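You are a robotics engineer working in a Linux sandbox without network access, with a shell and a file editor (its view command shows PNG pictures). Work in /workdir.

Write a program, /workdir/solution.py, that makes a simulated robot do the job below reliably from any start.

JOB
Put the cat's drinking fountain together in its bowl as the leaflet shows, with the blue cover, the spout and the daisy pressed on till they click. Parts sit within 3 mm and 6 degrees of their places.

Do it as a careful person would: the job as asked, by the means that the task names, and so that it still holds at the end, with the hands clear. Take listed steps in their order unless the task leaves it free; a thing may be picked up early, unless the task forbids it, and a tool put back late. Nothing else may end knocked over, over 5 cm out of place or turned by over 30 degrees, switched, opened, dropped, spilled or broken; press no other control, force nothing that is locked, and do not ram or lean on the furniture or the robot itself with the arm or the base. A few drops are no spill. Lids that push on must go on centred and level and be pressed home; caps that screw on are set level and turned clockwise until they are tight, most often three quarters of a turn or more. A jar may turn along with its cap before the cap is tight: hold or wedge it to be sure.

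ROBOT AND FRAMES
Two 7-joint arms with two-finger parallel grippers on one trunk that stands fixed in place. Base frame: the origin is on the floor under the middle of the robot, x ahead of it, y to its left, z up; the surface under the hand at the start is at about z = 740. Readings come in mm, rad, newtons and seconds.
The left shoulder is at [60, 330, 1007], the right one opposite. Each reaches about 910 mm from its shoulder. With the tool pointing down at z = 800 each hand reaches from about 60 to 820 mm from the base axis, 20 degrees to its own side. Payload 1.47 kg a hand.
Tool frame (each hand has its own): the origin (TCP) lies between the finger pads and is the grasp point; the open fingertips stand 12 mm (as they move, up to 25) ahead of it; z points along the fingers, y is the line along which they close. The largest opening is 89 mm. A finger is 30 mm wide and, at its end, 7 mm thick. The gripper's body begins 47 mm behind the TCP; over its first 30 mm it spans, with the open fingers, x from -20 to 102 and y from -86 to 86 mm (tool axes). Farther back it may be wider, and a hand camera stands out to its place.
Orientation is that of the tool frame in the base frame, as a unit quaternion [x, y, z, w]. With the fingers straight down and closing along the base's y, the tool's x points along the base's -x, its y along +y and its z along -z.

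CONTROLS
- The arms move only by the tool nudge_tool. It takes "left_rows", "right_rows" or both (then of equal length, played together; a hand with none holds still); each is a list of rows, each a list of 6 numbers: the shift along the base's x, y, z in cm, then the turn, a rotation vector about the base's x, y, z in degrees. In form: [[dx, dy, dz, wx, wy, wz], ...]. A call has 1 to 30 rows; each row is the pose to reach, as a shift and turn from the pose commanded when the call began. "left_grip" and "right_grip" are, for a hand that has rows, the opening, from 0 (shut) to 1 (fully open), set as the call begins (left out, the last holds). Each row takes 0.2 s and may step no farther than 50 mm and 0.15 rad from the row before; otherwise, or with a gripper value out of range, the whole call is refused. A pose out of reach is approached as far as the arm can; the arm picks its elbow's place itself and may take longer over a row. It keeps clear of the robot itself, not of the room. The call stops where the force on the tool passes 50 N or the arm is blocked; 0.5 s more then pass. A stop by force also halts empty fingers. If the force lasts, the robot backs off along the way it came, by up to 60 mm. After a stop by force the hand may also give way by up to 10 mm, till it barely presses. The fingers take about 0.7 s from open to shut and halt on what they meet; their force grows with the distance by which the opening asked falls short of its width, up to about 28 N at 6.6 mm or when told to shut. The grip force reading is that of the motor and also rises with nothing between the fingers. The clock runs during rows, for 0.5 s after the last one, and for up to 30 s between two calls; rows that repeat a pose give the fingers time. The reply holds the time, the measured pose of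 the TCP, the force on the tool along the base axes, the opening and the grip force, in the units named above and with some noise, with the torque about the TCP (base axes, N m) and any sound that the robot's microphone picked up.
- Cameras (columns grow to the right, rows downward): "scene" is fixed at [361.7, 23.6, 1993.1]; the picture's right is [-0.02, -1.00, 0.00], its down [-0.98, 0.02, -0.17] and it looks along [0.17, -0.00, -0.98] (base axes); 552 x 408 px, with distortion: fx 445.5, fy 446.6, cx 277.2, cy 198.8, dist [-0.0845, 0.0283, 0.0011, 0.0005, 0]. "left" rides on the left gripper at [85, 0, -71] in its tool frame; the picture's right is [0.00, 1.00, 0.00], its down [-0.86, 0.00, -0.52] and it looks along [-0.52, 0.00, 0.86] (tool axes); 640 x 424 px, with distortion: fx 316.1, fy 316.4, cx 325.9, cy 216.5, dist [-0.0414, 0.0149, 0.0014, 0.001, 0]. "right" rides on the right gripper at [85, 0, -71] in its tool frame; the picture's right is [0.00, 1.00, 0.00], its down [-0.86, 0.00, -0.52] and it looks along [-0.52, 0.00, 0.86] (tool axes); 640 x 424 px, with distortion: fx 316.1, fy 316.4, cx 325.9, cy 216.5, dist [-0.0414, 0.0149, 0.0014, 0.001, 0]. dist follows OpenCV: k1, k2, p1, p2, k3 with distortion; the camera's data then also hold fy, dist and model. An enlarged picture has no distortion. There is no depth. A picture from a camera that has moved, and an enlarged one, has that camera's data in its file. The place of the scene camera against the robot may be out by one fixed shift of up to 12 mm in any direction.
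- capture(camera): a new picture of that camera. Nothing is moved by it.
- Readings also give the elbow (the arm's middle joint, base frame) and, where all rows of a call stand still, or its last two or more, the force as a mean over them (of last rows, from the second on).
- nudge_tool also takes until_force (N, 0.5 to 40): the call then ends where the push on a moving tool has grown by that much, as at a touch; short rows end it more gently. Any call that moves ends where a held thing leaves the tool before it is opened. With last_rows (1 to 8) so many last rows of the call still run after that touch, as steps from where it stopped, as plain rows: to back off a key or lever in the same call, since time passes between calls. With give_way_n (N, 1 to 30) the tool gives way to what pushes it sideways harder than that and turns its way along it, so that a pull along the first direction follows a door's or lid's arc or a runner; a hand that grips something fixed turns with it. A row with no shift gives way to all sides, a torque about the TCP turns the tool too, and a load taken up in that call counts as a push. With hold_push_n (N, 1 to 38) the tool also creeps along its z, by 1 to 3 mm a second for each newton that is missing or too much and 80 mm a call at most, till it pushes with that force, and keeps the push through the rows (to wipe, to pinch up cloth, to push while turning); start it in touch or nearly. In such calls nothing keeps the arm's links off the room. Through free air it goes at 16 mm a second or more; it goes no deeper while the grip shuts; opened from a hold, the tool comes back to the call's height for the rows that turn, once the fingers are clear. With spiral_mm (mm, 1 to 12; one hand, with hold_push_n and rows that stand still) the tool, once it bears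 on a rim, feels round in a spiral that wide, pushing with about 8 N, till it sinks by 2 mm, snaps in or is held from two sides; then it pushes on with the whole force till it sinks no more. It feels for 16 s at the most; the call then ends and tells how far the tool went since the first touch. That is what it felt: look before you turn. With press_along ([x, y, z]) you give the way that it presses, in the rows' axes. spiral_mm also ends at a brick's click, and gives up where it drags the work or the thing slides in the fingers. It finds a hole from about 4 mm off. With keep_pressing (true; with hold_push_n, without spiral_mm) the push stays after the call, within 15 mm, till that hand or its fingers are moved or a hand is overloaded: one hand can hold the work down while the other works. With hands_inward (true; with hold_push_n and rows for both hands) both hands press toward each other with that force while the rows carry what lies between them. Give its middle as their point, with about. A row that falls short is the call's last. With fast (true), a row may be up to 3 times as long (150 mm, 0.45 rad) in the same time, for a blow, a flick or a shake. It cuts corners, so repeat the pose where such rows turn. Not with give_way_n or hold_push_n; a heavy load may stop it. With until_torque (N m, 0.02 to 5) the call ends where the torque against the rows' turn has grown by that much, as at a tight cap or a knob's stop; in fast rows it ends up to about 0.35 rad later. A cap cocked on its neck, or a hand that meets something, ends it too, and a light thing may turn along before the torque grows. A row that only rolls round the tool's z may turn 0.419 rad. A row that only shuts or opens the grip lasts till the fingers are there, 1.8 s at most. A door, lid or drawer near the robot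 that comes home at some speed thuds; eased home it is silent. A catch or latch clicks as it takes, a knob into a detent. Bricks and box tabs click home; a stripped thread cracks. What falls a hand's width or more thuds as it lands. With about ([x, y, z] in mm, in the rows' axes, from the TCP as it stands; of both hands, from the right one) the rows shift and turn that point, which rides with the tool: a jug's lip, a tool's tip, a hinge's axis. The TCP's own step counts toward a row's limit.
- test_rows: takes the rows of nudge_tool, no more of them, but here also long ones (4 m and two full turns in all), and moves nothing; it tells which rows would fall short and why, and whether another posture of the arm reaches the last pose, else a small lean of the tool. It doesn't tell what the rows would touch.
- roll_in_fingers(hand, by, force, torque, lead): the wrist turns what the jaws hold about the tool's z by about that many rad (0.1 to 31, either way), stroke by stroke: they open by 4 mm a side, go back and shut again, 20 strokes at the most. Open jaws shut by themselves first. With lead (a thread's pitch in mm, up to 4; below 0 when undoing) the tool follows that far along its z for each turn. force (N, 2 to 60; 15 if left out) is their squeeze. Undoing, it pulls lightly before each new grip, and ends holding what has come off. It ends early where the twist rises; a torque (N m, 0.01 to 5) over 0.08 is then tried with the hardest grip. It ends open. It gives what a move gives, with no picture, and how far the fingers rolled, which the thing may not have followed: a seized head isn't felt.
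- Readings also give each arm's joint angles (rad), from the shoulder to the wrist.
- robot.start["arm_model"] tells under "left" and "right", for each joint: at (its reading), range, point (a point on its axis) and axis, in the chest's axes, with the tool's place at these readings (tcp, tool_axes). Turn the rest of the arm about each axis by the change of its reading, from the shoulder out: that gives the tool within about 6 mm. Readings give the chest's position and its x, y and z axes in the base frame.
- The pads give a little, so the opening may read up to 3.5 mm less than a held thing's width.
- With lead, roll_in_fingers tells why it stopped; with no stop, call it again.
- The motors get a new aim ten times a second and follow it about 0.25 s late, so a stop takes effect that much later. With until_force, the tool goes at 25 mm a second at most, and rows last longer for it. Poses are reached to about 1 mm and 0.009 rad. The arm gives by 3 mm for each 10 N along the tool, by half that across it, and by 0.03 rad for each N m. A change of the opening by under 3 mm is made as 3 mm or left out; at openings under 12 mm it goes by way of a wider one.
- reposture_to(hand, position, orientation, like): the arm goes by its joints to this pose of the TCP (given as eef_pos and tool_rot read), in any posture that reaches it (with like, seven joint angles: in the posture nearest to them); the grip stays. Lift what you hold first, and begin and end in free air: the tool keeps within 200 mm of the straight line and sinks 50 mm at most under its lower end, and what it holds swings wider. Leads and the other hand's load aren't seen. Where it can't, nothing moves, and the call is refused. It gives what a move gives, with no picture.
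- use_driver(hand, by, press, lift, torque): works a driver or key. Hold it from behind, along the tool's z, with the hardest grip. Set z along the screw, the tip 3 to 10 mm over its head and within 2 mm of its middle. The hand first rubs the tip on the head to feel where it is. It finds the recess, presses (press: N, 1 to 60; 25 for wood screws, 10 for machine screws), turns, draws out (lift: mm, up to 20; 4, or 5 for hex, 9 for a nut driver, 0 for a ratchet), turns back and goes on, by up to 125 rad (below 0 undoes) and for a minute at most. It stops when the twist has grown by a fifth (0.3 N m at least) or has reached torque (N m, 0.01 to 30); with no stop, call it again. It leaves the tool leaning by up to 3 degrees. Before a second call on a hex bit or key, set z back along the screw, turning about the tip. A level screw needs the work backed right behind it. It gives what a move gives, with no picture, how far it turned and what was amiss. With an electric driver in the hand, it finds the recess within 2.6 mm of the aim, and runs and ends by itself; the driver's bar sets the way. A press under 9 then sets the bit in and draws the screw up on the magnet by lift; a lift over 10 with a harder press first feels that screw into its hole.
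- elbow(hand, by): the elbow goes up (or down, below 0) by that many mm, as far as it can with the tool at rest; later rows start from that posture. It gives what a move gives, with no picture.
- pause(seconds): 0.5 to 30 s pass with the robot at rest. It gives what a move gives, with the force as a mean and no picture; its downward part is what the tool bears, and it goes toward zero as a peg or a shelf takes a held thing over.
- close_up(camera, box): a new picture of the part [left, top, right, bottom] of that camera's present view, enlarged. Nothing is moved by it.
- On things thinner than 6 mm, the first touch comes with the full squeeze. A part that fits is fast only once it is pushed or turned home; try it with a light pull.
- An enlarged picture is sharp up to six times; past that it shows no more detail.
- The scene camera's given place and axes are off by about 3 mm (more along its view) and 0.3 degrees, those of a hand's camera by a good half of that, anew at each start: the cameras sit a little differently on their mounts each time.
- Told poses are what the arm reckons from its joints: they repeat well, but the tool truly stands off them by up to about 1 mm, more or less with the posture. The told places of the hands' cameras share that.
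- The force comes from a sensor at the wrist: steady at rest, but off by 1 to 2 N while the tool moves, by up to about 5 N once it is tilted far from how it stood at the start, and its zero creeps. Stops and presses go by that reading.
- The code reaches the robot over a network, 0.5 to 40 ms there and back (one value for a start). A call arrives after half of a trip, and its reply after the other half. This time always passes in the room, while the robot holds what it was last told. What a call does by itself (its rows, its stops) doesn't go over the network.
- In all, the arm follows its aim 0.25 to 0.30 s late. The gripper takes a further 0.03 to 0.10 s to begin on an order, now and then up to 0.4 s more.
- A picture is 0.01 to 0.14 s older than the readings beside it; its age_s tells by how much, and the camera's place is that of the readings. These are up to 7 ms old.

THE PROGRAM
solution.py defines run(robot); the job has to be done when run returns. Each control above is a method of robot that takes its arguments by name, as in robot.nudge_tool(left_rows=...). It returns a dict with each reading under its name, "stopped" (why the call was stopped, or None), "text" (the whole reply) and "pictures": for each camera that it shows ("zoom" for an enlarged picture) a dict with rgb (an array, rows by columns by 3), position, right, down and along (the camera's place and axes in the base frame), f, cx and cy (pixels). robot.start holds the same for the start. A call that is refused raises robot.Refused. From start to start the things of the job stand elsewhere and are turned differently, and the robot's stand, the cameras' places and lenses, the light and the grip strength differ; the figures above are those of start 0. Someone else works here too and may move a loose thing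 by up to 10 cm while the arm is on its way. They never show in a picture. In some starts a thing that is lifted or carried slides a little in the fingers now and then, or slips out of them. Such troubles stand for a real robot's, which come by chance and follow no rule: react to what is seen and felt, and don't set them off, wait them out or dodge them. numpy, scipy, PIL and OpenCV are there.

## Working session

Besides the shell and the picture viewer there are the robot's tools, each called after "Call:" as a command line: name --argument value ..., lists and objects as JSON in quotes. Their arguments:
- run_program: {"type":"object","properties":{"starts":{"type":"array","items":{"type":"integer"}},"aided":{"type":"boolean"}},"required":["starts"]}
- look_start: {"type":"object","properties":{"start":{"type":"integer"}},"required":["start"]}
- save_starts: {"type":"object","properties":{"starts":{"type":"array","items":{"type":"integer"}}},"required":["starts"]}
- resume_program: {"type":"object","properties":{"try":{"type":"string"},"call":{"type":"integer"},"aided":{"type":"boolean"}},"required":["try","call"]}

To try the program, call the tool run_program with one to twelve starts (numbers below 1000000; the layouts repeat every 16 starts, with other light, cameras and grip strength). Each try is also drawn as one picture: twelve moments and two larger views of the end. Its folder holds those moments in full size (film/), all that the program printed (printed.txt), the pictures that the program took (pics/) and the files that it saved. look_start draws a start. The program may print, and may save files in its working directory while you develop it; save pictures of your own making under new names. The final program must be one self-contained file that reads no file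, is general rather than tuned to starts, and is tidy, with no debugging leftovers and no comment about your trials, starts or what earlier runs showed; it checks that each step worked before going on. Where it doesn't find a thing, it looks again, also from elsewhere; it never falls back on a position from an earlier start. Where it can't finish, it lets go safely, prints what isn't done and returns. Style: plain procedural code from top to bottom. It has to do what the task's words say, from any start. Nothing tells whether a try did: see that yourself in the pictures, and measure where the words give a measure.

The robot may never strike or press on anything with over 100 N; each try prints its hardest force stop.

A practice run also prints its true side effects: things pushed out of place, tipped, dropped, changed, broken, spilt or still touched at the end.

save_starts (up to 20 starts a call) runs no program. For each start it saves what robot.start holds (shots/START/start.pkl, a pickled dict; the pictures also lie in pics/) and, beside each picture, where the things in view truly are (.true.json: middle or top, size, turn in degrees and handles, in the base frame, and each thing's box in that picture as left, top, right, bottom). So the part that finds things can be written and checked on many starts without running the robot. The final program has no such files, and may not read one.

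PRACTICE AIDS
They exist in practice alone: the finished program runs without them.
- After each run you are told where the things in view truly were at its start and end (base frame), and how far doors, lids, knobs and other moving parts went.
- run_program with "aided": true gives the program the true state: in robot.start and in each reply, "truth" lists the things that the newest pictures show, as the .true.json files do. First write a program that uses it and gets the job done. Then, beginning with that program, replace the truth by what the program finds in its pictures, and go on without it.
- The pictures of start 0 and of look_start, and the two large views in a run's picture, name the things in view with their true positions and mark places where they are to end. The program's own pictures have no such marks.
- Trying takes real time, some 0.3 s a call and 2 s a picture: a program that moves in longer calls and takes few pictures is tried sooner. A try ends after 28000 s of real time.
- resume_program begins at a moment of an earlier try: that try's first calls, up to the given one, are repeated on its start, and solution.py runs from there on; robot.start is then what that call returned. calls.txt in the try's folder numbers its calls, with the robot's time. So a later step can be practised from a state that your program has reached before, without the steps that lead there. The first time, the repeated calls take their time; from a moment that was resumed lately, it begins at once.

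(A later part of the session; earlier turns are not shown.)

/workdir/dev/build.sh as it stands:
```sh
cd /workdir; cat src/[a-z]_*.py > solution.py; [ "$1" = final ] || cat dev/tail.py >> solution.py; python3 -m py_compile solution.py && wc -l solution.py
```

```bash
cd /workdir && cat src/e_motion.py src/f_plan.py
```

```text
# ---------------------------------------------------------------- moving
# The job holds the robot, its last reading, the sounds heard, the poses of the things,
# the names of those that are in place, the hand at work and what that hand holds.
# A step that goes wrong raises RuntimeError.

SIDE = {"left": 1, "right": -1}


def shoulder(hand):
    return np.array([60.0, 330 * SIDE[hand], 1007])


def upright_tool(position, camera):
    """The tool pointing down, with its camera toward this bearing."""
    return frame(position, (camera + 180) * Z) @ DOWN


def tilt_of(tool):
    return upright_turn(-tool[:3, 2])


def camera_bearing(tool):
    """The bearing of the hand's camera, once the tool is set upright."""
    x, z = tool[..., :3, 0], tool[..., :3, 2]
    return bearing(x + z * x[..., 2:] / (1 - z[..., 2:]))


def wrist(hand, tool):
    """How far the wrist is turned from the middle of its range."""
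    return wrap(camera_bearing(tool) - bearing(tool[..., :3, 3] - shoulder(hand)))


def stretch(hand, tool):
    """How far the wrist is from the shoulder; 649 with the arm straight."""
    axis = tool[..., :3, 2]
    arm = tool[..., :3, 3] - 247 * axis - shoulder(hand)
    return np.hypot((arm * axis).sum(-1), length(np.cross(arm, axis)) - 76)


def raised(hand, tool, rise):
    """The pose raised, and drawn in as far as it takes to keep it in reach."""
    high = shifted(tool, rise * Z)
    excess = max(0, stretch(hand, high) - max(636, min(644, stretch(hand, tool))))
    return shifted(high, excess * unit((shoulder(hand) - tool[:3, 3]) * [1, 1, 0]))


def read(job, name, hand=None):
    return np.array(job.reading[f"{hand or job.hand}_{name}"], float)


def tool_pose(job, hand=None):
    pose = frame(read(job, "eef_pos", hand))
    pose[:3, :3] = Rotation.from_quat(read(job, "tool_rot", hand)).as_matrix()
    return pose


def listen(job, reply):
    """Count the parts that click home, less those that pop off again."""
    sounds = " ".join(re.findall(r"heard.*", reply["text"]))
    job.clicks += len(re.findall(r"snap|click", sounds)) - sounds.count("pop")
    return reply


def note(job, reply):
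    """Keep a reply; tells whether its call ran to the end."""
    job.reading = listen(job, reply)
    if job.held and read(job, "finger_gap") < 1:
        lose(job)
    return not reply["stopped"]


def miss(job, name, how):
    """Give up a thing's pose, and keep it only as a place to search round."""
    job.last_seen[name] = middle_of(MODELS[name], job.poses.pop(name))
    raise RuntimeError(f"the {name} {how}")


def lose(job):
    held, job.held = job.held, None
    job.poses[held.name] = tool_pose(job) @ held.pose
    miss(job, held.name, "slipped out of the fingers")


def send(job, rows, gap=None, **guards):
    """Play rows of shifts in mm and turns in degrees."""
    guards[job.hand + "_rows"] = (np.array(rows) / [10, 10, 10, 1, 1, 1]).tolist()
    if gap is not None:
        guards[job.hand + "_grip"] = float(min(1, gap / FULLY_OPEN))
    return note(job, job.robot.nudge_tool(**guards))


def set_gap(job, gap):
    send(job, np.zeros((4, 6)), gap)


def follow(job, poses, gap=None, **guards):
    start, poses = tool_pose(job), poses + poses[-1:] * 2
    for done in range(0, len(poses), 30):
        some = poses[done:done + 30]
        rows = [[*(pose - start)[:3, 3], *turn_between(start, pose)] for pose in some]
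        if not send(job, rows, None if done else gap, **guards):
            return False
        start = some[-1]
    return True


def path(hand, start, end, step, ease=False):
    """Poses on a straight line, turning the way that keeps the wrist in its range."""
    shift, lean_by = (end - start)[:3, 3], tilt_of(end) - tilt_of(start)
    swing = wrap(bearing(end[:3, 3] - shoulder(hand)) - bearing(start[:3, 3] - shoulder(hand)))
    turn = wrist(hand, end) - wrist(hand, start) + swing
    count = max(length(shift) / step, np.hypot(turn, length(lean_by)) / 7.5)
    shares = np.linspace(0, 1, int(count * (1.6 if ease else 1)) + 2)[1:]
    return [turned(upright_tool(start[:3, 3] + s * shift, camera_bearing(start) + s * turn),
                   tilt_of(start) + s * lean_by)
            for s in (np.sin(shares * np.pi / 2) ** 2 if ease else shares)]


def glide(job, tool, step=10, gap=None, **guards):
    return follow(job, path(job.hand, tool_pose(job), tool, step), gap, **guards)


def settle(job, tool, within=0.5):
    """Correct the last fraction of a millimetre, in free air."""
    for _ in range(3):
        now = tool_pose(job)
        if length((tool - now)[:2, 3]) < within and length(turn_between(now, tool)) < within:
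            return
        glide(job, tool, 4)
    if length((tool - tool_pose(job))[:3, 3]) > 2:
        raise RuntimeError("the arm falls short of its aim")


def approach(job, tool):
    """Go to a pose near other things, ready to stop at a touch."""
    if not any(glide(job, tool, 5, until_force=5) for _ in range(2)):
        raise RuntimeError("the hand met something on its way")
    settle(job, tool, 1.5)


def overhead(job, tool):
    """The pose raised till the hand, with what it holds, clears all things."""
    points, held = hand_points(40), job.held
    if held:
        points = np.vstack([points, edge_points(held.model, held.pose)])
    top = max([TABLE + 90] + [edge_points(MODELS[name], pose)[:, 2].max()
                              for name, pose in job.poses.items()
                              if not (held and name == held.name)])
    return raised(job.hand, tool, max(0, top + 18 - apply(tool, points)[:, 2].min()))


def travel(job, tool, gap=None):
    """Rise clear of all things and go to over this pose.

    A soft part that gives in the grip can stop the arm as a lost one does, so look at it.
    """
    step = 28 if job.held else 45
    for _ in range(3):
        now = tool_pose(job)
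        high, end = overhead(job, now), overhead(job, tool)
        risen = high[2, 3] < now[2, 3] + 1 or follow(job, path(job.hand, now, high, step / 2, True))
        if risen and follow(job, path(job.hand, tool_pose(job), end, step, True), gap):
            return
        if not job.held or "left the tool" not in job.reading["stopped"]:
            break
        measure_held(job)
    raise RuntimeError("the hand was stopped on its way")


def rest_pose(hand):
    return upright_tool([200, 490 * SIDE[hand], 1000], 49 * SIDE[hand])


def park(job):
    if job.hand:
        travel(job, rest_pose(job.hand))
    job.hand = None


def use(job, hand):
    """Work with this hand, with the other one out of the way."""
    if hand != job.hand:
        park(job)
    job.hand = hand


def reposture(job, tool, like):
    note(job, job.robot.reposture_to(
        hand=job.hand, position=tool[:3, 3].tolist(), like=like,
        orientation=Rotation.from_matrix(tool[:3, :3]).as_quat().tolist()))


# ---------------------------------------------------------------- looking

def whole_view(job, camera, pose, others=()):
    """The camera's whole field of view from this pose, to work out what it would show."""
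    lens = job.lenses[camera]
    return dict(rgb=lens["rgb"], pose=pose, f=lens["f"], middle=[lens["cx"], lens["cy"]],
                others=others)


def enlarged(job, camera, pose, points):
    """The data of a picture that just holds these points, for a camera at this pose."""
    view = whole_view(job, camera, pose)
    size, pixels = np.array(view["rgb"].shape[1::-1]), project(view, points)
    low, high = np.clip([pixels.min(0) - 6, pixels.max(0) + 6], 0, size)
    span = size * np.clip(np.max((high - low) / size), 1 / 6, 1)
    corner = np.clip((low + high - span) / 2, 0, size - span)
    corners = [int(value) for value in (*corner, *(corner + span))]
    return listen(job, job.robot.close_up(camera=camera, box=corners))["pictures"]["zoom"]


def in_the_way(job, name):
    """All that may hide this thing from the working hand's camera."""
    held, tool = job.held and job.held.name, tool_pose(job)
    things = [(MODELS[other], pose) for other, pose in job.poses.items()
              if other not in (name, held) and length((pose - tool)[:2, 3]) < 260]
    if held and held != name:
        things.append((job.held.model, tool @ job.held.pose))
    return things + [(fingers(read(job, "finger_gap")), tool)]


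def in_sight(job, name):
    """How many points of a thing's edges the working hand's camera has in sight."""
    view = whole_view(job, job.hand, tool_pose(job) @ job.mounts[job.hand], in_the_way(job, name))
    return len(outline(view, MODELS[name], job.poses[name])[0])


def look(job, name, points, margin):
    """A picture of these points of a thing from the working hand, once that is at rest."""
    note(job, job.robot.pause(seconds=0.5))
    camera, points = tool_pose(job) @ job.mounts[job.hand], points + grid(X, Y, 1, 1)[:, None] * margin
    data = enlarged(job, job.hand, camera, points.reshape(-1, 3))
    return as_picture(data, camera, in_the_way(job, name))


def calibrate(job, hand):
    """Find how the camera really sits on its hand, from the fingers in its picture."""
    for camera in (-40, 20, -100):
        travel(job, upright_tool([520, 300 * SIDE[hand], 930], camera * SIDE[hand]), 36)
        model = fingers(read(job, "finger_gap"))
        picture = dict(look(job, None, edge_points(model, tool_pose(job)), 6), others=())
        tool = tool_pose(job)
        rough = search_edges([picture], model, [tool], grid(X, Y, 8, 0.5), 0.5)
        seen, share = fit([picture], model, rough, [2, 2, 2, 0.2, 0.2, 0.2], expected=tool)
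        if share > 0.7:
            job.mounts[hand] = inverse(seen) @ picture["pose"]
            return


# ---------------------------------------------------------------- choosing how to take and put
# A choice has poses to choose from, a first cost for each, and a further cost that is
# worked out only for those that may win. What can't be done costs infinitely much.

def obstacles(job, but):
    return [(MODELS[name], pose) for name, pose in job.poses.items() if name != but] + job.room


def room_for(points, things):
    """The least distance of these points from the things, up to 12 mm."""
    least = 12.0
    for model, pose in things:
        near = points[length(points - middle_of(model, pose)) < model["size"] + 15]
        if len(near):
            least = min(least, clearance(model, pose, near).min())
    return least


def posture_cost(hand, tools, rise=0):
    """How awkward these poses, and the way straight up from them, are for the arm."""
    tilt, turn = 180 - lean(tools), np.abs(wrist(hand, tools))
    far = np.maximum(stretch(hand, tools), stretch(hand, shifted(tools, rise * Z)))
    cost = tilt / 12 + (turn / 100) ** 2 + (np.maximum(0, far - 600) / 22) ** 2
    cost += np.maximum(0, far - 640) / 3
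    return np.where((tilt > 56) | (turn > 135) | (far > 646), np.inf, cost)


def table_cost(tools, gap, least):
    """How near the open hand comes to the table at these poses."""
    low = (tools[:, 2, :3] @ hand_points(gap, FAR).T).min(1) + tools[:, 2, 3] - TABLE
    return np.where(low < least, np.inf, 2 * np.maximum(0, 1.5 - low))


def backed(tool, distance):
    return tool @ frame(-distance * Z)


def crowding_cost(hand, tool, gap, things, least):
    """How narrow it is for the open hand at this pose and on its way there."""
    room = 12.0
    for back, up in ((0, 0), (15, 0), (30, 0), (30, 20), (30, 45), (30, 75), (0, 25), (0, 60)):
        points = apply(raised(hand, backed(tool, back), up), hand_points(gap))
        room = min(room, room_for(points[points[:, 2] < TABLE + 200], things))
        if room < least:
            return np.inf
    return (12 - room) / 6 + max(0, 3 * least - room)


@functools.cache
def spins(period):
    """The turns after which a thing looks just the same."""
    return np.array([frame(turn=angle * Z) for angle in range(0, 360, period or 15)])


def cheapest(choice, limit=np.inf):
    """The whole cost and the pose of the best of a choice; no pose if none is under the limit."""
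    best = None
    for k in np.argsort(choice.costs):
        if choice.costs[k] >= limit:
            break
        cost = choice.costs[k] + choice.further_cost(choice.poses[k])
        if cost < limit:
            limit, best = cost, choice.poses[k]
    return limit, best


def takings(job, hand, name, hold, gap):
    """The choice of the tool's poses for taking the part where it lies, with this hold."""
    model, pose, things = MODELS[name], job.poses[name], obstacles(job, name)

    def further_cost(tool):
        if room_for(apply(tool, hand_points(gap)), [(model, pose)]) < 0:
            return np.inf
        eye = (backed(tool, 30) @ job.mounts[hand])[:3, 3]
        seen = unhidden(eye, edge_points(model, pose)[::9], things, 0).mean()
        return crowding_cost(hand, tool, gap, things, 2) + 6 * (1 - seen)

    tools = pose @ spins(model["period"]) @ hold
    turn = np.abs(wrist(hand, tools) - wrist(hand, tool_pose(job, hand)))
    costs = posture_cost(hand, tools) + table_cost(tools, gap, -1.5)
    costs += turn / 400 if hand == job.hand else 0.3
    return SimpleNamespace(poses=tools, costs=costs, further_cost=further_cost)


def puttings(job, hand, name, hold, gap, goals):
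    """The choice of the part's poses for putting it on one of the goals, with this hold."""
    model, things = MODELS[name], obstacles(job, name)
    rise, drop = (0, 0) if goals.aside else (model["entry"] + 12, model.get("drop", 0))

    def further_cost(goal):
        return crowding_cost(hand, shifted(goal @ hold, drop * Z), gap, things, 1 + goals.aside)

    tools = goals.poses @ hold
    costs = goals.costs + posture_cost(hand, tools, rise)
    costs[costs < np.inf] += table_cost(tools[costs < np.inf], gap, -4)
    return SimpleNamespace(poses=goals.poses, costs=costs, further_cost=further_cost)


def holds(job, name):
    """The ways to hold a part as it lies: cost, grip and the tool's pose on the part."""
    grips, tipped, tilts = MODELS[name]["grips"], lean(job.poses[name]), range(-48, 49, 4)
    if tipped > 10:
        tilts = {wrap(tilt + side * round(tipped)) for tilt in range(-55, 56, 5) for side in (-1, 1)}
        grips = grips + [dict(one, open=round(one["width"] + 8), cost=one["cost"] + 3)
                         for one in grips]
    return [(one["cost"] + abs(aside) / 9 + (depth < one["depth"]) * 2, one,
             one["pose"] @ frame(turn=tilt * Y) @ frame([aside, 0, depth - tip(one["width"])]))
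            for one in grips for tilt in sorted(tilts, key=abs)
            for aside in (0, 5, -5, 9, -9) for depth in (one["depth"], 4)]


def can_take(job, name):
    return any(cheapest(takings(job, hand, name, hold, one["open"]))[1] is not None
               for _, one, hold in holds(job, name) for hand in SIDE)


def plan_move(job, name, goals):
    """The best hand, grip and taking pose for moving a part to one of the goals, or None."""
    ways, best, least = [], None, np.inf
    for cost, one, hold in holds(job, name) if len(goals.poses) else []:
        for hand in SIDE:
            taking = takings(job, hand, name, hold, one["open"])
            if taking.costs.min() < np.inf:
                putting = puttings(job, hand, name, hold, one["open"], goals)
                bound = cost + taking.costs.min() + putting.costs.min()
                ways.append((bound, cost, hand, one, taking, putting))
    for bound, cost, hand, one, taking, putting in sorted(ways, key=first):
        if bound >= least - 0.2:
            break
        to_take, tool = cheapest(taking, least - cost - putting.costs.min())
        to_put, goal = cheapest(putting, least - cost - to_take) if tool is not None else (0, None)
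        if goal is not None:
            least = cost + to_take + to_put
            best = SimpleNamespace(hand=hand, grip=one, tool=tool, goal=goal, aside=goals.aside)
    return best


def seats(job, name):
    """The goals where the part belongs. A filter fits either half of the tray that is free."""
    model, turn = MODELS[name], bearing(job.poses["tray" if "filter" in name else "bowl"][:, 0])
    place = np.mean([job.poses[other][:3, 3] for other in model["on"]], 0)
    place[2] = job.poses["bowl"][2, 3] + model["seat"]
    poses = frame(place, turn * Z) @ spins(180 if model is FILTER else model["period"])
    for other in job.placed:
        if MODELS[other] is model and other != name:
            poses = poses[poses[:, :3, 0] @ job.poses[other][:3, 0] < 0]
    return SimpleNamespace(poses=poses, costs=np.zeros(len(poses)), aside=False)


def free_places(job, name, near, rest):
    """Goals on the table, in easy reach and with room all round. If tipped, top to the robot."""
    model, places = MODELS[name], grid(X, Y, 480, 30) + [540, 0, TABLE]
    reach = np.min([length((places - shoulder(hand))[:, :2]) for hand in SIDE], 0)
    room = np.min([length((places - middle_of(other, pose))[:, :2]) - other["radius"]
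                   for other, pose in obstacles(job, name)], 0) - model["radius"]
    cost = length((places - near)[:, :2]) / 200 + np.maximum(0, 70 - room + lean(rest) / 3) / 10
    cost[(room < 20) | (reach > 620) | (np.abs(places[:, 0] - 540) > 150)
         | (np.abs(places[:, 1]) > 530 - model["radius"])] = np.inf
    best = [k for k in np.argsort(cost)[:4] if cost[k] < np.inf]
    turns = (150, 180, 210) if lean(rest) > 5 else range(0, model["period"] or 1, 30)
    ways = np.vstack([frame(turn=turn * Z) @ rest @ spins(model["period"]) for turn in turns])
    poses = [shifted(way, (places[k] - middle_of(model, way)) * [1, 1, 0])
             for k in best for way in ways]
    return SimpleNamespace(poses=np.reshape(poses, (-1, 4, 4)),
                           costs=np.repeat(cost[best], len(ways)), aside=True)
```

```bash
cd /workdir && cat src/g_job.py dev/tail.py
```

```text
# ---------------------------------------------------------------- finding the parts

def leaflet(room):
    """The leaflet behind the parts, as steps that lean away from its foot."""
    rows, columns = np.nonzero(room[:300, 230:-230])
    if len(rows) < 500:
        return []
    foot, ends = 1020 - rows.max(), 450 - np.array([columns.max(), columns.min()])
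    half = (ends[1] - ends[0]) / 2
    steps = [box(LIGHT, 0.55 * z, 200, -half, half, z, z + 30) for z in range(0, 270, 30)]
    model = shape(steps, [line((0, -half, 0), (200, half, 270))])
    return [(model, frame([foot, ends.mean(), TABLE]))]


def survey(job):
    """Find every loose thing with the scene camera. Once one went missing, they may lie tipped."""
    park(job)
    eye = camera_pose(job.lenses["scene"])
    tiles = [enlarged(job, "scene", eye, grid(185 * X, 225 * Y, 1, 1) + [x, y, TABLE])
             for x in (470, 820) for y in (-430, 0, 430)]
    view = plan_view([as_picture(tile, shifted(camera_pose(tile), job.scene_shift))
                      for tile in tiles])
    ways = {name: rests(model)[:None if job.last_seen else 1] for name, model in MODELS.items()}
    job.poses, room = spot_things(view, ways, job.poses, job.placed)
    job.room = leaflet(room)


def measure(job, name, reach, span=0, tilt=0.1, others_too=False):
    """Measure a resting thing with the hand camera; None if it isn't seen there.

    Little of it in sight allows only a small search. With others_too, it may have tipped.
    """
    model, pose = MODELS[name], job.poses[name]
    pictures = [look(job, name, edge_points(model, pose),
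                     reach + 2 + others_too * model["height"] / 3)]
    if in_sight(job, name) < 100:
        reach = min(reach, 1.5)
    best, most = locate(pictures, model, pose, reach, span, tilt)
    for rest in rests(model) if others_too and most < 0.7 else []:
        shift = (middle_of(model, pose) - middle_of(model, rest)) * [1, 1, 0]
        seen, share = locate(pictures, model, shifted(rest, shift), reach, 180, 2)
        if share > most:
            best, most = seen, share
    return best if most > 0.48 else None


def levelled(pose, height):
    return frame([*pose[:2, 3], height], bearing(pose[:, 0]) * Z)


def measure_stack(job, name, reach, span=0):
    """Measure a thing that is in place, and move all that is in place with it.

    Returns that move, or None if the thing isn't seen.
    """
    before, seen = job.poses[name], measure(job, name, reach, span)
    if seen is None:
        return None
    change = levelled(seen, before[2, 3]) @ inverse(before)
    for other in job.placed:
        job.poses[other] = change @ job.poses[other]
    job.measured_by = job.hand
    return change


def hover(job, point, height, gap, hands=SIDE, turns=range(-90, 91, 15)):
    """Bring a hand over a point; returns the tool's pose with the fingertips on that point."""
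    options = []
    for hand in hands:
        now, outward = wrist(hand, tool_pose(job, hand)), bearing(point - shoulder(hand))
        for turn in turns:
            for tilt in range(0, 49, 8):
                tool = turned(upright_tool(point, outward + turn), tilt * heading(outward - 90))
                tool = backed(tool, tip(gap))
                cost = posture_cost(hand, tool, 8) + tilt / 2 + (hand != job.hand)
                options.append((cost + abs(turn - now) / 100, hand, tool))
    cost, hand, tool = min(options, key=first)
    if cost == np.inf:
        raise RuntimeError("a thing lies out of reach")
    use(job, hand)
    travel(job, raised(hand, tool, height), gap)
    return tool


def search_round(job, name, place):
    """Look round a place from two sides with a hand camera, for a thing that lies anyhow."""
    pictures = []
    for turn in (-50, 50):
        hover(job, place, 120, 88, turns=[turn])
        pictures.append(look(job, name, [place], 100 + MODELS[name]["radius"] / 2))
    pose, agree = locate_fallen(pictures, MODELS[name], place, obstacles(job, name))
    if agree > 0.4:
        job.poses[name] = pose


def find(job, name):
    """Find a thing with the scene camera, or else from close by, place after place."""
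    survey(job)
    last = job.last_seen.setdefault(name, np.array([600, 0, TABLE])) if name not in job.poses \
        else job.last_seen.get(name, FAR * Z)
    if name in job.poses and length(middle_of(MODELS[name], job.poses[name]) - last) > 15:
        return
    job.poses.pop(name, None)
    places = [np.array([x, y, TABLE]) for x in (420, 590, 760) for y in range(-425, 426, 170)]
    places.sort(key=lambda place: length(place - last))
    stack = [job.poses["bowl"][:3, 3]] if job.placed else []
    for place in [last] + stack + places:
        over_stack = stack and length((place - stack[0])[:2]) < 70
        attempt(job, search_round, name, np.r_[place[:2], TABLE + (60 if over_stack else 15)])
        if name in job.poses:
            return
    raise LookupError(f"the {name} can't be found")


def find_bowl(job):
    """Measure the bowl with a hand camera, and by it how far the scene camera is out."""
    rough = job.poses["bowl"]
    hover(job, apply(rough, 90 * Z), 75, 88)
    pose = measure(job, "bowl", 20, 90)
    if pose is None:
        miss(job, "bowl", "isn't where it was seen")
    job.scene_shift = (pose - rough)[:3, 3] * [1, 1, 0]
    job.poses = {name: shifted(old, job.scene_shift) for name, old in job.poses.items()}
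    job.room = [(model, shifted(old, job.scene_shift)) for model, old in job.room]
    job.poses["bowl"], job.measured_by = levelled(pose, TABLE), job.hand
    job.placed.append("bowl")


def find_stack(job, hand):
    """Measure the bowl, or what covers it, with this hand; it may have been moved."""
    name = [name for name in ("bowl", "tray", "dish") if name in job.placed][-1]
    for height, reach, span in ((75, 5, 0), (160, 110, 0), (75, 8, 90)):
        hover(job, apply(job.poses["bowl"], 90 * Z), height, 88, [hand])
        if measure_stack(job, name, reach, span) is not None and reach < 10:
            return
    job.measured_by = None
    raise RuntimeError("the bowl can't be found")


# ---------------------------------------------------------------- taking a part

def plan_for(job, name):
    """A move to the part's seat if that is due and one move does it, else to a better place."""
    near = middle_of(MODELS[name], job.poses[name])
    due = name == list(MODELS)[len(job.placed)]
    plan = due and plan_move(job, name, seats(job, name))
    for rest in sorted(rests(MODELS[name]), key=lean):
        plan = plan or plan_move(job, name, free_places(job, name, near, rest))
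    if not plan:
        raise RuntimeError(f"the {name} can't be taken where it lies")
    return plan


def shut_in_by(job, name):
    """A later part that can be taken now, but no more once this one is in place."""
    after = SimpleNamespace(**vars(job))
    after.poses = job.poses | {name: seats(job, name).poses[0]}
    for other in job.poses:
        if other not in job.placed + [name] and not can_take(after, other) and can_take(job, other):
            return other


def see_again(job, name, reach, span):
    flat = lean(job.poses[name]) < 2 and job.poses[name][2, 3] < TABLE + 3
    if flat:
        job.poses[name] = levelled(job.poses[name], TABLE)
    pose = measure(job, name, reach, span, 0.1 if flat else 2, others_too=span > 90)
    if pose is None:
        miss(job, name, "is no longer where it was")
    job.poses[name] = pose


def squeezed(model, in_hand, factor):
    """The model of a soft part that is narrowed by this factor between the fingers."""
    way, edges = in_hand[1, :3], model["edges"].copy()
    for columns in (slice(0, 3), slice(3, 6)):
        edges[:, columns] += min(0, factor - 1) * np.outer(edges[:, columns] @ way, way)
    return dict(model, edges=edges)


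def holding(job, one):
    """Whether the opening is that of this grip."""
    least = one["ask"] - 1 if one["ask"] else max(1, one["width"] - 6)
    return least < read(job, "finger_gap") < one["width"] + 3


def take(job, name):
    """Go to a part, measure it, and grip it. Returns the plan that this was done by."""
    model = MODELS[name]
    for reach, span in ((14, 180), (4, 4)):
        plan = plan_for(job, name)
        hold = inverse(job.poses[name]) @ plan.tool
        if plan.hand != job.measured_by and not plan.aside:
            find_stack(job, plan.hand)
        use(job, plan.hand)
        travel(job, backed(plan.tool, 30), plan.grip["open"])
        if reach < 10:
            approach(job, backed(plan.tool, 30))
        see_again(job, name, reach, span)
    tool = job.poses[name] @ hold
    settle(job, backed(tool, 30))
    glide(job, tool, 2, until_force=4)
    if length((tool_pose(job) - tool)[:3, 3]) > 2.5:
        glide(job, backed(tool, 30))
        raise RuntimeError(f"the fingers met something beside the {name}")
    set_gap(job, plan.grip["ask"])
    if not holding(job, plan.grip):
        set_gap(job, plan.grip["open"])
        glide(job, backed(tool, 30))
        raise RuntimeError(f"the fingers missed the {name}")
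    in_hand = inverse(tool_pose(job)) @ job.poses[name]
    in_hand[1, 3] = inverse(hold)[1, 3]
    job.held = SimpleNamespace(name=name, model=model, pose=in_hand, grip=plan.grip)
    return plan


def measure_held(job):
    """See how the part sits in the fingers; it may have slid, swung or drooped."""
    held, model = job.held, job.held.model
    pictures = [look(job, held.name, edge_points(model, tool_pose(job) @ held.pose), 8)]
    if model.get("soft"):
        model = squeezed(model, held.pose, read(job, "finger_gap") / (held.grip["width"] - 1.6))
    tool = tool_pose(job)
    expected, across = tool @ held.pose, tool[:3, 1]
    level = unit(np.cross(Z, across))
    axes = np.array([level, across, np.cross(level, across)]).T
    pivot = apply(inverse(held.pose), (tip(held.grip["width"]) - held.grip["depth"]) * Z)
    droop = 5 if abs(middle_of(model, held.pose)[1]) > 50 else 1
    pose, share = fit(pictures, model, expected, [0.8, 0.3, 0.5, 0.6 * droop, 2, 0.8], expected,
                      axes, pivot)
    swung = [turned(expected, axes @ [3 * sag, swing, 0], apply(expected, pivot))
             for sag in range(1 - droop, droop) for swing in sorted(range(-24, 25, 2), key=abs)]
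    slid = search_edges(pictures, model, swung, grid(axes[:, 0], axes[:, 2], 9, 1), 1)
    for reach in (2.5, 1.5):
        slid, better = fit(pictures, model, slid, [1.2, 0.3, 4, droop, 8, 0.8], expected,
                           axes, pivot, reach)
    if better > share + 0.08:
        pose, share = slid, better
    if share < 0.35:
        raise RuntimeError(f"the {held.name} doesn't sit in the fingers as it should")
    held.pose = inverse(tool) @ pose


# ---------------------------------------------------------------- putting it down

def choose_goal(job, goals):
    held = job.held
    choice = puttings(job, job.hand, held.name, inverse(held.pose), held.grip["open"], goals)
    return cheapest(choice)[1]


def carrying(job, goal, height=0):
    """The tool's pose that has the held part this high over the goal."""
    return shifted(goal, height * Z) @ inverse(job.held.pose)


def height_over(job, goal):
    middle = job.held.model["middle"]
    return (apply(tool_pose(job) @ job.held.pose, middle) - apply(goal, middle))[2]


def lower(job, goal, below):
    """Lower the held part gently till it touches; returns how high over the goal it is."""
    glide(job, carrying(job, goal, -below), 1, until_force=3)
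    return height_over(job, goal)


def let_go(job):
    held, job.held = job.held, None
    job.poses[held.name] = tool_pose(job) @ held.pose
    set_gap(job, held.grip["open"])
    glide(job, backed(tool_pose(job), 30), 6)


def set_down(job, goal):
    """Stand the held part on the table."""
    name = job.held.name
    travel(job, carrying(job, goal))
    glide(job, carrying(job, goal, 12), 5, until_force=5)
    lower(job, goal, 8)
    let_go(job)
    job.poses[name] = goal


def line_up(job, goal, reach):
    """Measure the held part and what it goes on, and return the goal moved to suit."""
    measure_held(job)
    base = job.held.model["on"][0]
    change = measure_stack(job, base, reach) if in_sight(job, base) >= 15 else None
    if change is None and reach > 2 and in_sight(job, base) >= 100:
        job.measured_by = None
        raise RuntimeError("the bowl is no longer where it was")
    return goal if change is None else change @ goal


def ease_in(job, goal):
    """Lower the held part onto its seat, feeling round where it catches. Tells if it is down."""
    model, aim, height = job.held.model, goal, height_over(job, goal)
    for angle in range(0, 1000, 137):
        settle(job, carrying(job, aim, height), 0.3)
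        free, start, height = read(job, "force"), height, lower(job, aim, 2)
        if height > model["slack"] and model.get("tight"):
            send(job, np.zeros((2, 6)), hold_push_n=8, spiral_mm=2, press_along=[0, 0, -1])
            height = height_over(job, goal)
        if height < model["slack"]:
            return True
        side = (read(job, "force") - free) * [1, 1, 0]
        if length(side) > 0.8 and not model.get("tight"):
            aim = shifted(aim, 0.7 * unit(side))
        elif start - height < 4:
            aim = shifted(goal, 1.5 * heading(angle))
        height += 3
        glide(job, shifted(tool_pose(job), 3 * Z))
        measure_held(job)
    return False


def put_in(job, goal):
    """Carry the held part to its seat, ease it in and let go."""
    name, entry = job.held.name, job.held.model["entry"]
    travel(job, carrying(job, goal, entry + 45))
    goal = line_up(job, goal, 4)
    for height in [entry + 7] + [entry - 7] * (entry > 30):
        settle(job, carrying(job, goal, height_over(job, goal)))
        approach(job, carrying(job, goal, height))
        goal = line_up(job, goal, 1.5)
    if not ease_in(job, goal):
        raise RuntimeError(f"the {name} doesn't go into its place")
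    let_go(job)
    job.poses[name] = goal


def press(job, tool, clicks):
    """Press with the fingertips till so many parts have clicked, or the force is at its limit.

    The arm gives way outward as it pushes, so each step also draws it in and undoes
    the drift and the side force of the last one.
    """
    approach(job, shifted(tool, 6 * Z))
    settle(job, shifted(tool, 6 * Z))
    free = read(job, "force")
    glide(job, shifted(tool, -3 * Z), 0.7, until_force=2)
    inward, sent = unit((shoulder(job.hand) - tool[:3, 3]) * [1, 1, 0]), np.zeros(6)
    for _ in range(30):
        now, force = tool_pose(job), read(job, "force") - free
        if job.clicks >= clicks or force[2] > 42:
            break
        down = 2.5 if force[2] < 36 else 1.5
        aside = ((tool - now)[:3, 3] + 0.25 * force) * [1, 1, 0]
        row = np.r_[np.clip(aside, -2, 2) + down * (0.45 * inward - Z), turn_between(now, tool) / 2]
        sent += row
        if not send(job, [row / 2, row, row, row]):
            break
    send(job, [(np.r_[3 * Z, 0, 0, 0] - sent) * k / 8 for k in range(1, 9)])
    glide(job, shifted(tool_pose(job), 25 * Z))


def in_place(job, name):
    """Whether the part, as last measured, sits in its seat."""
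    model, pose = MODELS[name], job.poses[name]
    for seat in seats(job, name).poses:
        off = middle_of(model, pose) - middle_of(model, seat)
        turn = length(turn_between(seat, pose))
        if not model["period"] or model.get("spins"):
            turn = lean(pose)
        if length(off[:2]) < 2.6 and abs(off[2]) < 3 and turn < 5:
            return True
    return False


def check_seat(job, name):
    """Look whether the part sits in its place, and click it home if it is one that clicks."""
    model, base = MODELS[name], MODELS[name]["on"][-1]
    level, gap = model.get("press", (model["height"], 70))
    top = apply(job.poses[name], model["middle"] * [1, 1, 0] + level * Z)
    tool = hover(job, top, 100 if model["radius"] > 50 else 55, max(gap, 50))
    change = measure_stack(job, base, 4) if in_sight(job, base) >= 15 else None
    if change is not None:
        job.poses[name] = change @ job.poses[name]
    seen = measure(job, name, 5, 30, tilt=2)
    if seen is None:
        miss(job, name, "isn't in its place")
    job.poses[name] = seen
    if not in_place(job, name):
        raise RuntimeError(f"the {name} sits askew")
    job.poses[name] = levelled(seen, TABLE + model["seat"])
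    job.placed.append(name)
    clicks = sum("press" in MODELS[other] for other in job.placed)
    for _ in range(3):
        if "press" in model and job.clicks < clicks:
            set_gap(job, gap)
            tool[:3, 3] = apply(job.poses[name], level * Z)
            press(job, backed(tool, tip(gap)), clicks)


def put_aside(job):
    """Set the held part down on the table, as nearly upright as the hand can."""
    held = job.held
    near = middle_of(held.model, tool_pose(job) @ held.pose)
    for rest in sorted(rests(held.model), key=lean):
        goal = choose_goal(job, free_places(job, held.name, near, rest))
        if goal is not None:
            return set_down(job, goal)
    now = tool_pose(job) @ held.pose
    set_down(job, shifted(now, (TABLE - edge_points(held.model, now)[:, 2].min()) * Z))


def fit_part(job, name):
    """One go at a part: to its seat, or to a place from which it can get there."""
    if job.held:
        put_aside(job)
    if name not in job.poses:
        find(job, name)
    if name == "bowl":
        return find_bowl(job)
    if in_place(job, name):
        return check_seat(job, name)
    name = shut_in_by(job, name) or name
    plan = take(job, name)
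    travel(job, tool_pose(job))
    measure_held(job)
    goal = None if plan.aside else choose_goal(job, seats(job, name))
    if goal is None:
        put_aside(job)
    else:
        put_in(job, goal)
        check_seat(job, name)


# ---------------------------------------------------------------- the job

def new_job(robot):
    job = SimpleNamespace(robot=robot, reading=robot.start, lenses=robot.start["pictures"],
                          mounts={}, poses={}, last_seen={}, placed=[], room=[], clicks=0,
                          hand=None, held=None, measured_by=None, scene_shift=np.zeros(3))
    for hand in SIDE:
        job.mounts[hand] = inverse(tool_pose(job, hand)) @ camera_pose(job.lenses[hand])
    return job


def get_ready(job, hand):
    """Bring an arm into a known posture and measure its camera."""
    use(job, hand)
    reposture(job, upright_tool([430, 300 * SIDE[hand], 1010], -60 * SIDE[hand]),
              [0.3, -0.5, -0.4, 2.4, -0.2, 1.25, -1.0])
    calibrate(job, hand)


def attempt(job, step, *arguments):
    """Do a step, and report it if it goes wrong."""
    try:
        step(job, *arguments)
    except (RuntimeError, job.robot.Refused) as trouble:
        print(f"Setback: {trouble}.")


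def assemble(job):
    """Fit the parts in the leaflet's order, each with several goes, up to one that fails."""
    for name in MODELS:
        for _ in range(10):
            if name not in job.placed:
                attempt(job, fit_part, name)
        if name not in job.placed:
            raise LookupError(f"the {name} didn't get into its place")


def run(robot):
    job = new_job(robot)
    for hand in SIDE:
        attempt(job, get_ready, hand)
    try:
        assemble(job)
    except LookupError as trouble:
        print(f"Giving up: {trouble}.")
    if job.held:
        attempt(job, put_aside)
    attempt(job, park)
    undone = [f"the {name} is not in place" for name in MODELS if name not in job.placed]
    if job.clicks < sum("press" in MODELS[name] for name in job.placed):
        undone.append("not every click was heard")
    print("Not done: " + "; ".join(undone) + "." if undone else "The fountain is together.")


# ---- development hooks
import time as _time, pickle as _pickle, os as _os, traceback as _tb
np.set_printoptions(precision=1,suppress=True,linewidth=200)
_LOG=open('log.txt','w'); _S=dict(n=0,job=None,truth=[],t0=_time.time())
_os.makedirs('ov',exist_ok=True)
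_NAMES={'bowl':'fountain bowl','dish':'drinking dish','tray':'filter tray','first filter':'carbon filter','second filter':'carbon filter','daisy':'plastic daisy','foam ring':'foam ring','motor':'cordless pump motor','cover':'rotor cover','spout':'riser spout','rotor':'pump rotor'}
def _log(*a):
    j=_S['job']; _LOG.write(('%5.0f '%j.reading['t'] if j else '')+' '.join(str(x) for x in a)+'\n'); _LOG.flush()
_print=print
def print(*a): _log('PRINT',*a); _print(*a)
def _wrap(name,after=None,before=None):
    f=globals()[name]
    def g(*a,**k):
        if a and isinstance(a[0],SimpleNamespace): _S['job']=a[0]
        if before: before(*a,**k)
        t=_time.time(); r=f(*a,**k); _S['dt']=_time.time()-t
        if after: after(r,*a,**k)
        return r
    globals()[name]=g
def _pose(P): return f'{P[:3,3]} yaw {bearing(P[:,0]):.1f} lean {lean(P):.1f}' if P is not None else 'None'
def _tool(j,T,h=None): return f'{T[:3,3]} beta {wrist(h or j.hand,T):.0f} tilt {length(tilt_of(T)):.0f} far {stretch(h or j.hand,T):.0f}'
def _true(name,P):
    ts=[t for t in _S['truth'] if t['name']==_NAMES[name]]
    if not ts or P is None: return ''
    m=apply(P,MODELS[name]['middle']); t=min(ts,key=lambda t:length(m-t['centre']))
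    return f"| true d {m[:2]-t['centre'][:2]} z {t['foot_top_z'][0]} yaw {t['yaw']} tilt {t['tilt']}"
def _note(j,r):
    ex=[l for l in r['text'].split('\n') if l and not l.startswith(('stopped in row','t:','left_','right_','chest','left joints','right joints','truth'))]
    if ex or r['stopped'] or _S.get('v'): _log('   reply',r[j.hand+'_eef_pos'],'F',r[j.hand+'_force'],'gap',r[j.hand+'_finger_gap'],str(r['stopped']).replace('the force on the tool changed by as much as was asked','touch')[31:75],str(ex)[:250])
_wrap('note',before=_note)
_fit=fit
def _draw(picture,model,P,q):
    _S['n']+=1; im=np.uint8(255*(np.clip(picture['rgb'][:,:,::-1],0,255)/255.)**0.7).copy(); pts,_=outline(picture,model,P)
    for u in project(picture,pts): cv2.circle(im,(int(u[0]*16),int(u[1]*16)),14,(0,0,255),-1,cv2.LINE_AA,4)
    cv2.putText(im,f"{_S['n']} {q:.2f}",(4,30),0,1,(0,255,0),2); cv2.imwrite(f"ov/{_S['n']:03d}.jpg",im); _S['fit']=_S.get('fit','')+f"#{_S['n']} q {q:.2f} n {len(pts)} "
def fit(pictures,model,*a,**k):
    P,q=_fit(pictures,model,*a,**k)
    if 'seen' not in pictures[0] and len(pictures)==1: _draw(pictures[0],model,P,q)
    return P,q
def _slim(p): return dict(rgb=np.uint8(p['rgb']),f=p['f'],cx=p['middle'][0],cy=p['middle'][1],pose=p['pose'],others=p['others'])
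def _fallen(r,pictures,model,place,things):
    name=[n for n in MODELS if MODELS[n] is model][0]
    _pickle.dump(dict(pics=[_slim(p) for p in pictures],name=name,place=place,things=things,truth=_S['truth']),open(f"fallen{_S['n']+1:03d}.pkl",'wb'))
    for p in pictures: _draw(p,model,*r)
    _log('  fallen %.0fs'%_S['dt'],name,'round',place,_fits(),_pose(r[0]),_true(name,r[0]))
_wrap('locate_fallen',_fallen)
def _fits(): return _S.pop('fit','')
def enlarged(job,camera,pose,points,_f=enlarged):
    rb=job.robot
    def close_up(**k):
        r=rb.close_up(**k); _S['truth']=r.get('truth') or []; return r
    job.robot=SimpleNamespace(close_up=close_up)
    try: return _f(job,camera,pose,points)
    finally: job.robot=rb
_wrap('calibrate',lambda r,j,h:_log('calibrate',h,j.mounts[h][:3,3],_fits()))
_wrap('survey',lambda r,j,*a:_log('survey %.0fs'%_S['dt'],{n:(P[:2,3].round().tolist(),round(lean(P))) for n,P in j.poses.items() if n not in j.placed},[P[:3,3] for m,P in j.room]))
_wrap('measure',lambda r,j,n,*a,**k:_log('  measure',n,_fits(),_pose(r),'moved',(r-j.poses[n])[:3,3] if r is not None else '',_true(n,r)))
_wrap('measure_held',lambda r,j:_log('  held',_fits(),'moved',(j.held.pose-_S['hp'])[:3,3],turn_between(_S['hp'],j.held.pose),'gap',read(j,'finger_gap'),_true(j.held.name,tool_pose(j)@j.held.pose)),lambda j:_S.update(hp=j.held.pose.copy()))
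_wrap('plan_for',lambda r,j,n:_log(' plan %.1fs'%_S['dt'],n,r.hand,'STAGE%.0f'%lean(r.goal) if r.aside else 'final','grip',[g['pose'] is r.grip['pose'] for g in MODELS[n]['grips']].index(True),r.grip['open'],_tool(j,r.tool,r.hand),'->',r.goal[:3,3].round()))
_wrap('ease_in',lambda r,j,g:_log('  eased',r,'%.1f'%height_over(j,g)))
_wrap('take',lambda r,j,n:_log(' took',n,'gap',read(j,'finger_gap'),'in hand',j.held.pose[:3,3]))
_wrap('lower',lambda r,j,g,b:_log('  lowered to %.1f'%r,'off',(tool_pose(j)@j.held.pose-g)[:2,3],'F',read(j,'force')))
_wrap('press',lambda r,j,*a:(_S.update(v=0),_log(' pressed',j.clicks)),lambda j,T,c:(_S.update(v=1),_log(' press',_tool(j,T))))
def _state(j,n):
    _log('PART',n,'call',_S['calls'],'real %.0f'%(_time.time()-_S['t0']))
    _pickle.dump({k:v for k,v in vars(j).items() if k not in ('robot','reading','lenses')},open(f"state{_S['calls']}.pkl",'wb'))
_wrap('fit_part',None,_state)
class _Count:
    def __init__(s,r): s._r=r; s.start=r.start; s.Refused=r.Refused
    def __getattr__(s,n):
        def f(**k):
            _S['calls']+=1; return getattr(s._r,n)(**k)
        return f
_S['calls']=0
_RESUME=None
_new=new_job; _ready=get_ready
def get_ready(job,hand):
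    if not _RESUME: _ready(job,hand)
def new_job(robot):
    if not _RESUME: return _new(robot)
    import base64,zlib
    d=_pickle.loads(zlib.decompress(base64.b64decode(_RESUME[1])))
    if d['held']: d['held'].model=MODELS[d['held'].name]
    lenses={c:robot.capture(camera=c)['pictures'][c] for c in ('scene','left','right')}
    job=SimpleNamespace(robot=robot,reading=robot.pause(seconds=0.5),lenses=lenses,**d); _S['calls']+=_RESUME[0]
    return job
_wrap('park',lambda r,j:_log('  parked',j.reading['left_joint angles'],j.reading['right_joint angles']) if _S.get('v') else None)
_run=run
def run(robot):
    try: _run(_Count(robot))
    except Exception:
        _log(_tb.format_exc()); raise
    finally:
        j=_S['job']; _log('END',j.placed,j.clicks,_fits())
        T=robot.capture(camera='scene').get('truth') or []
        for t in T: _log('  true',t['name'],t['centre'],t['yaw'],t['tilt'],t['foot_top_z'])
```

```bash
cd /workdir && sh dev/build.sh && cat dev/t_tip.py && cat dev/stat.py && cat dev/resume.sh && cat dev/x1.py && ls runs && (timeout 3000 python3 dev/t_tip.py rotor daisy motor spout cover foam > /tmp/t_tip.txt 2>&1 &)
```

```text
1730 solution.py
import sys,time
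args=sys.argv[1:]; sys.argv=sys.argv[:1]
exec(open('/workdir/dev/t_plan.py').read())
rng=np.random.default_rng(1); fs=sorted(glob.glob('runs/01[34]*/data.pkl'))
bases=[fake(f) for f in fs[:3]]
for name in args:
  name,_,only=name.partition(':'); name=[n for n in MODELS if n.startswith(name)][0]; m=MODELS[name]
  for k,rest in enumerate(rests(m)):
    if k==0 or (only and str(k) not in only): continue
    for base in bases:
        job=SimpleNamespace(**vars(base)); job.poses=dict(base.poses); job.placed=['bowl']; t=time.time()
        for n in list(MODELS)[1:]:
            if n==name: break
            job.poses[n]=seats(job,n).poses[0]; job.placed.append(n)
        job.poses[name]=frame(job.poses[name][:3,3]*[1,1,0],rng.uniform(0,360)*Z)@rest; s=f'{name} {lean(rest):.0f} at {job.poses[name][:2,3].round()}:'
        for _ in range(4):
            try: p=plan_for(job,name)
            except RuntimeError: s+=' FAIL'; break
            hold=[h for c,o,h in holds(job,name) if np.abs(job.poses[name]@spins(m['period'])@h-p.tool).max((1,2)).min()<1e-6][0]
            s+=f" {p.hand[0]} g{[g['pose'] is p.grip['pose'] for g in m['grips']].index(True)} tilt {length(tilt_of(p.tool)):.0f}->{length(tilt_of(p.goal@hold)):.0f} "+(f'rest {lean(p.goal):.0f};' if p.aside else 'SEAT'); job.poses[name]=p.goal; job.hand=p.hand
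            if not p.aside: break
        print(s,'%.0fs'%(time.time()-t),flush=True)
import sys,glob,re
import numpy as np
from collections import defaultdict
low=defaultdict(list); q=defaultdict(list); pr=defaultdict(list); td=defaultdict(list); qh=defaultdict(list)
for pat in sys.argv[1:]:
  for d in sorted(glob.glob(f'/workdir/runs/{pat}*')):
    part=None; seq=[]; lastF=0; tag=d.split('/')[-1]
    for l in open(d+'/log.txt'):
        m=re.search(r'PART (.*) call',l)
        if m: part=m[1]
        m=re.search(r'lowered to (\S+)',l)
        if m: seq.append(float(m[1]))
        m=re.search(r'eased (\w+) (\S+)',l)
        if m:
            low[part].append('/'.join('%.1f'%s for s in seq)+('' if abs(seq[-1]-float(m[2]))<0.2 else '>'+m[2])+('' if m[1]=='True' else 'FAIL')); seq=[]
        if 'PART' in l: seq=[]
        m=re.search(r'F \[(\S+), (\S+), (\S+)\].*snap',l)
        if m: pr[part].append(float(m[3]))
        m=re.search(r'measure (\D+?) .*#(\d+) q (\S+) n (\d+) (None|\[)',l)
        if m and (float(m[3])<0.62): q[m[1]].append(f'{tag[4:]}#{m[2]}:{m[3]}/{m[4]}({part[:3]})')
        m=re.findall(r'#(\d+) q (\S+)',l) if '  held' in l else None
        if m and max(float(x[1]) for x in m[-3:])<0.62: qh[part].append(f'{tag[4:]}#{m[-1][0]}:{max(float(x[1]) for x in m[-3:])}')
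        m=re.search(r'held .*moved \[(.*?)\] \[(.*?)\]',l)
        if m:
            a=np.array(m[1].split(),float); b=np.array(m[2].split(),float)
            if np.abs(a).max()>2 or np.abs(b).max()>3: td[part].append(f'{tag[4:]}@{l.split()[0]}:{a}{b}')
for t,D in (('LOWER',low),('SNAP',pr),('WEAK',q),('WEAKHELD',qh),('SLID',td)):
    print(t)
    for k,v in D.items(): print('  ',k,' '.join(map(str,v)))
# usage: resume.sh run call [extra.py]
cd /workdir; sh dev/build.sh; python3 -c "
import base64,zlib,sys
print('_RESUME=',(int('$2'),base64.b64encode(zlib.compress(open('runs/$1/state$2.pkl','rb').read())).decode()))" >> solution.py; [ -z "$3" ] || cat $3 >> solution.py
def _run(robot):
    job=get_ready(robot); survey(job); find_bowl(job); D=[]
    for name,gs in (('daisy',[(grip((0,0,25),0,19.6,2.7,spare=5),[19,18,15,0]),(grip((0,0,21),30,54,5),[53,50,47]),(grip((0,0,21),0,58.4,5),[56,53,50])]),('foam ring',[(FOAM['grips'][0],[55,52,48])])):
      for g,asks in gs:
        MODELS[name]['grips']=[g]; model=MODELS[name]
        for ask in asks:
            plan=plan_for(job,name); hold=inverse(job.poses[name])@plan.tool; use(job,plan.hand)
            travel(job,backed(plan.tool,30),g['open']); see_again(job,name,14,180)
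            plan=plan_for(job,name); hold=inverse(job.poses[name])@plan.tool
            glide(job,backed(plan.tool,30),10); see_again(job,name,4,4); tool=job.poses[name]@hold
            glide(job,tool,4); settle(job,tool); p0=look(job,model,job.poses[name],8)
            set_gap(job,ask); r=job.reading; _log('GRIP',name,g['width'],ask,read(job,'finger_gap'),read(job,'grasp_force'),read(job,'force'))
            p1=look(job,model,job.poses[name],8); ih=inverse(tool_pose(job))@job.poses[name]; g1=read(job,'finger_gap')
            glide(job,shifted(tool,25*Z),8); p2=look(job,model,tool_pose(job)@ih,8); _log('  lifted',read(job,'finger_gap'),read(job,'grasp_force'),_true(name,tool_pose(job)@ih),(tool_pose(job)@ih)[:3,3])
            D.append(dict(name=name,width=g['width'],ask=ask,gaps=(g['open'],g1,read(job,'finger_gap')),pose=job.poses[name],ih=ih,pics=[{k:(np.uint8(v) if k=='rgb' else v) for k,v in p.items() if k not in('smooth','field')} for p in (p0,p1,p2)]))
            glide(job,tool,4,until_force=4); set_gap(job,g['open']); glide(job,backed(tool,30))
            _pickle.dump(D,open('data.pkl','wb'))
002_start0
003_start0
004_start0
005_start4
006_start4
007_start4
008_start4
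009_start4
010_start0
010_start11
010_start4
011_start0
011_start11
011_start4
012_start0
012_start4
012_start7
013_start0
013_start1
013_start2
013_start3
013_start4
013_start5
013_start6
013_start7
014_start10
014_start11
014_start12
014_start13
014_start14
014_start15
014_start8
014_start9
015_start13
015_start19
015_start22
015_start31
015_start42
015_start55
016_start2
016_start4
017_start2
017_start4
018_start4
019_start1
019_start12
019_start5
020_start12
021_start0
021_start1
021_start10
021_start2
021_start4
021_start7
022_start0
022_start1
022_start2
022_start7
023_start10
023_start11
023_start13
023_start15
023_start3
023_start6
023_start8
023_start9
```

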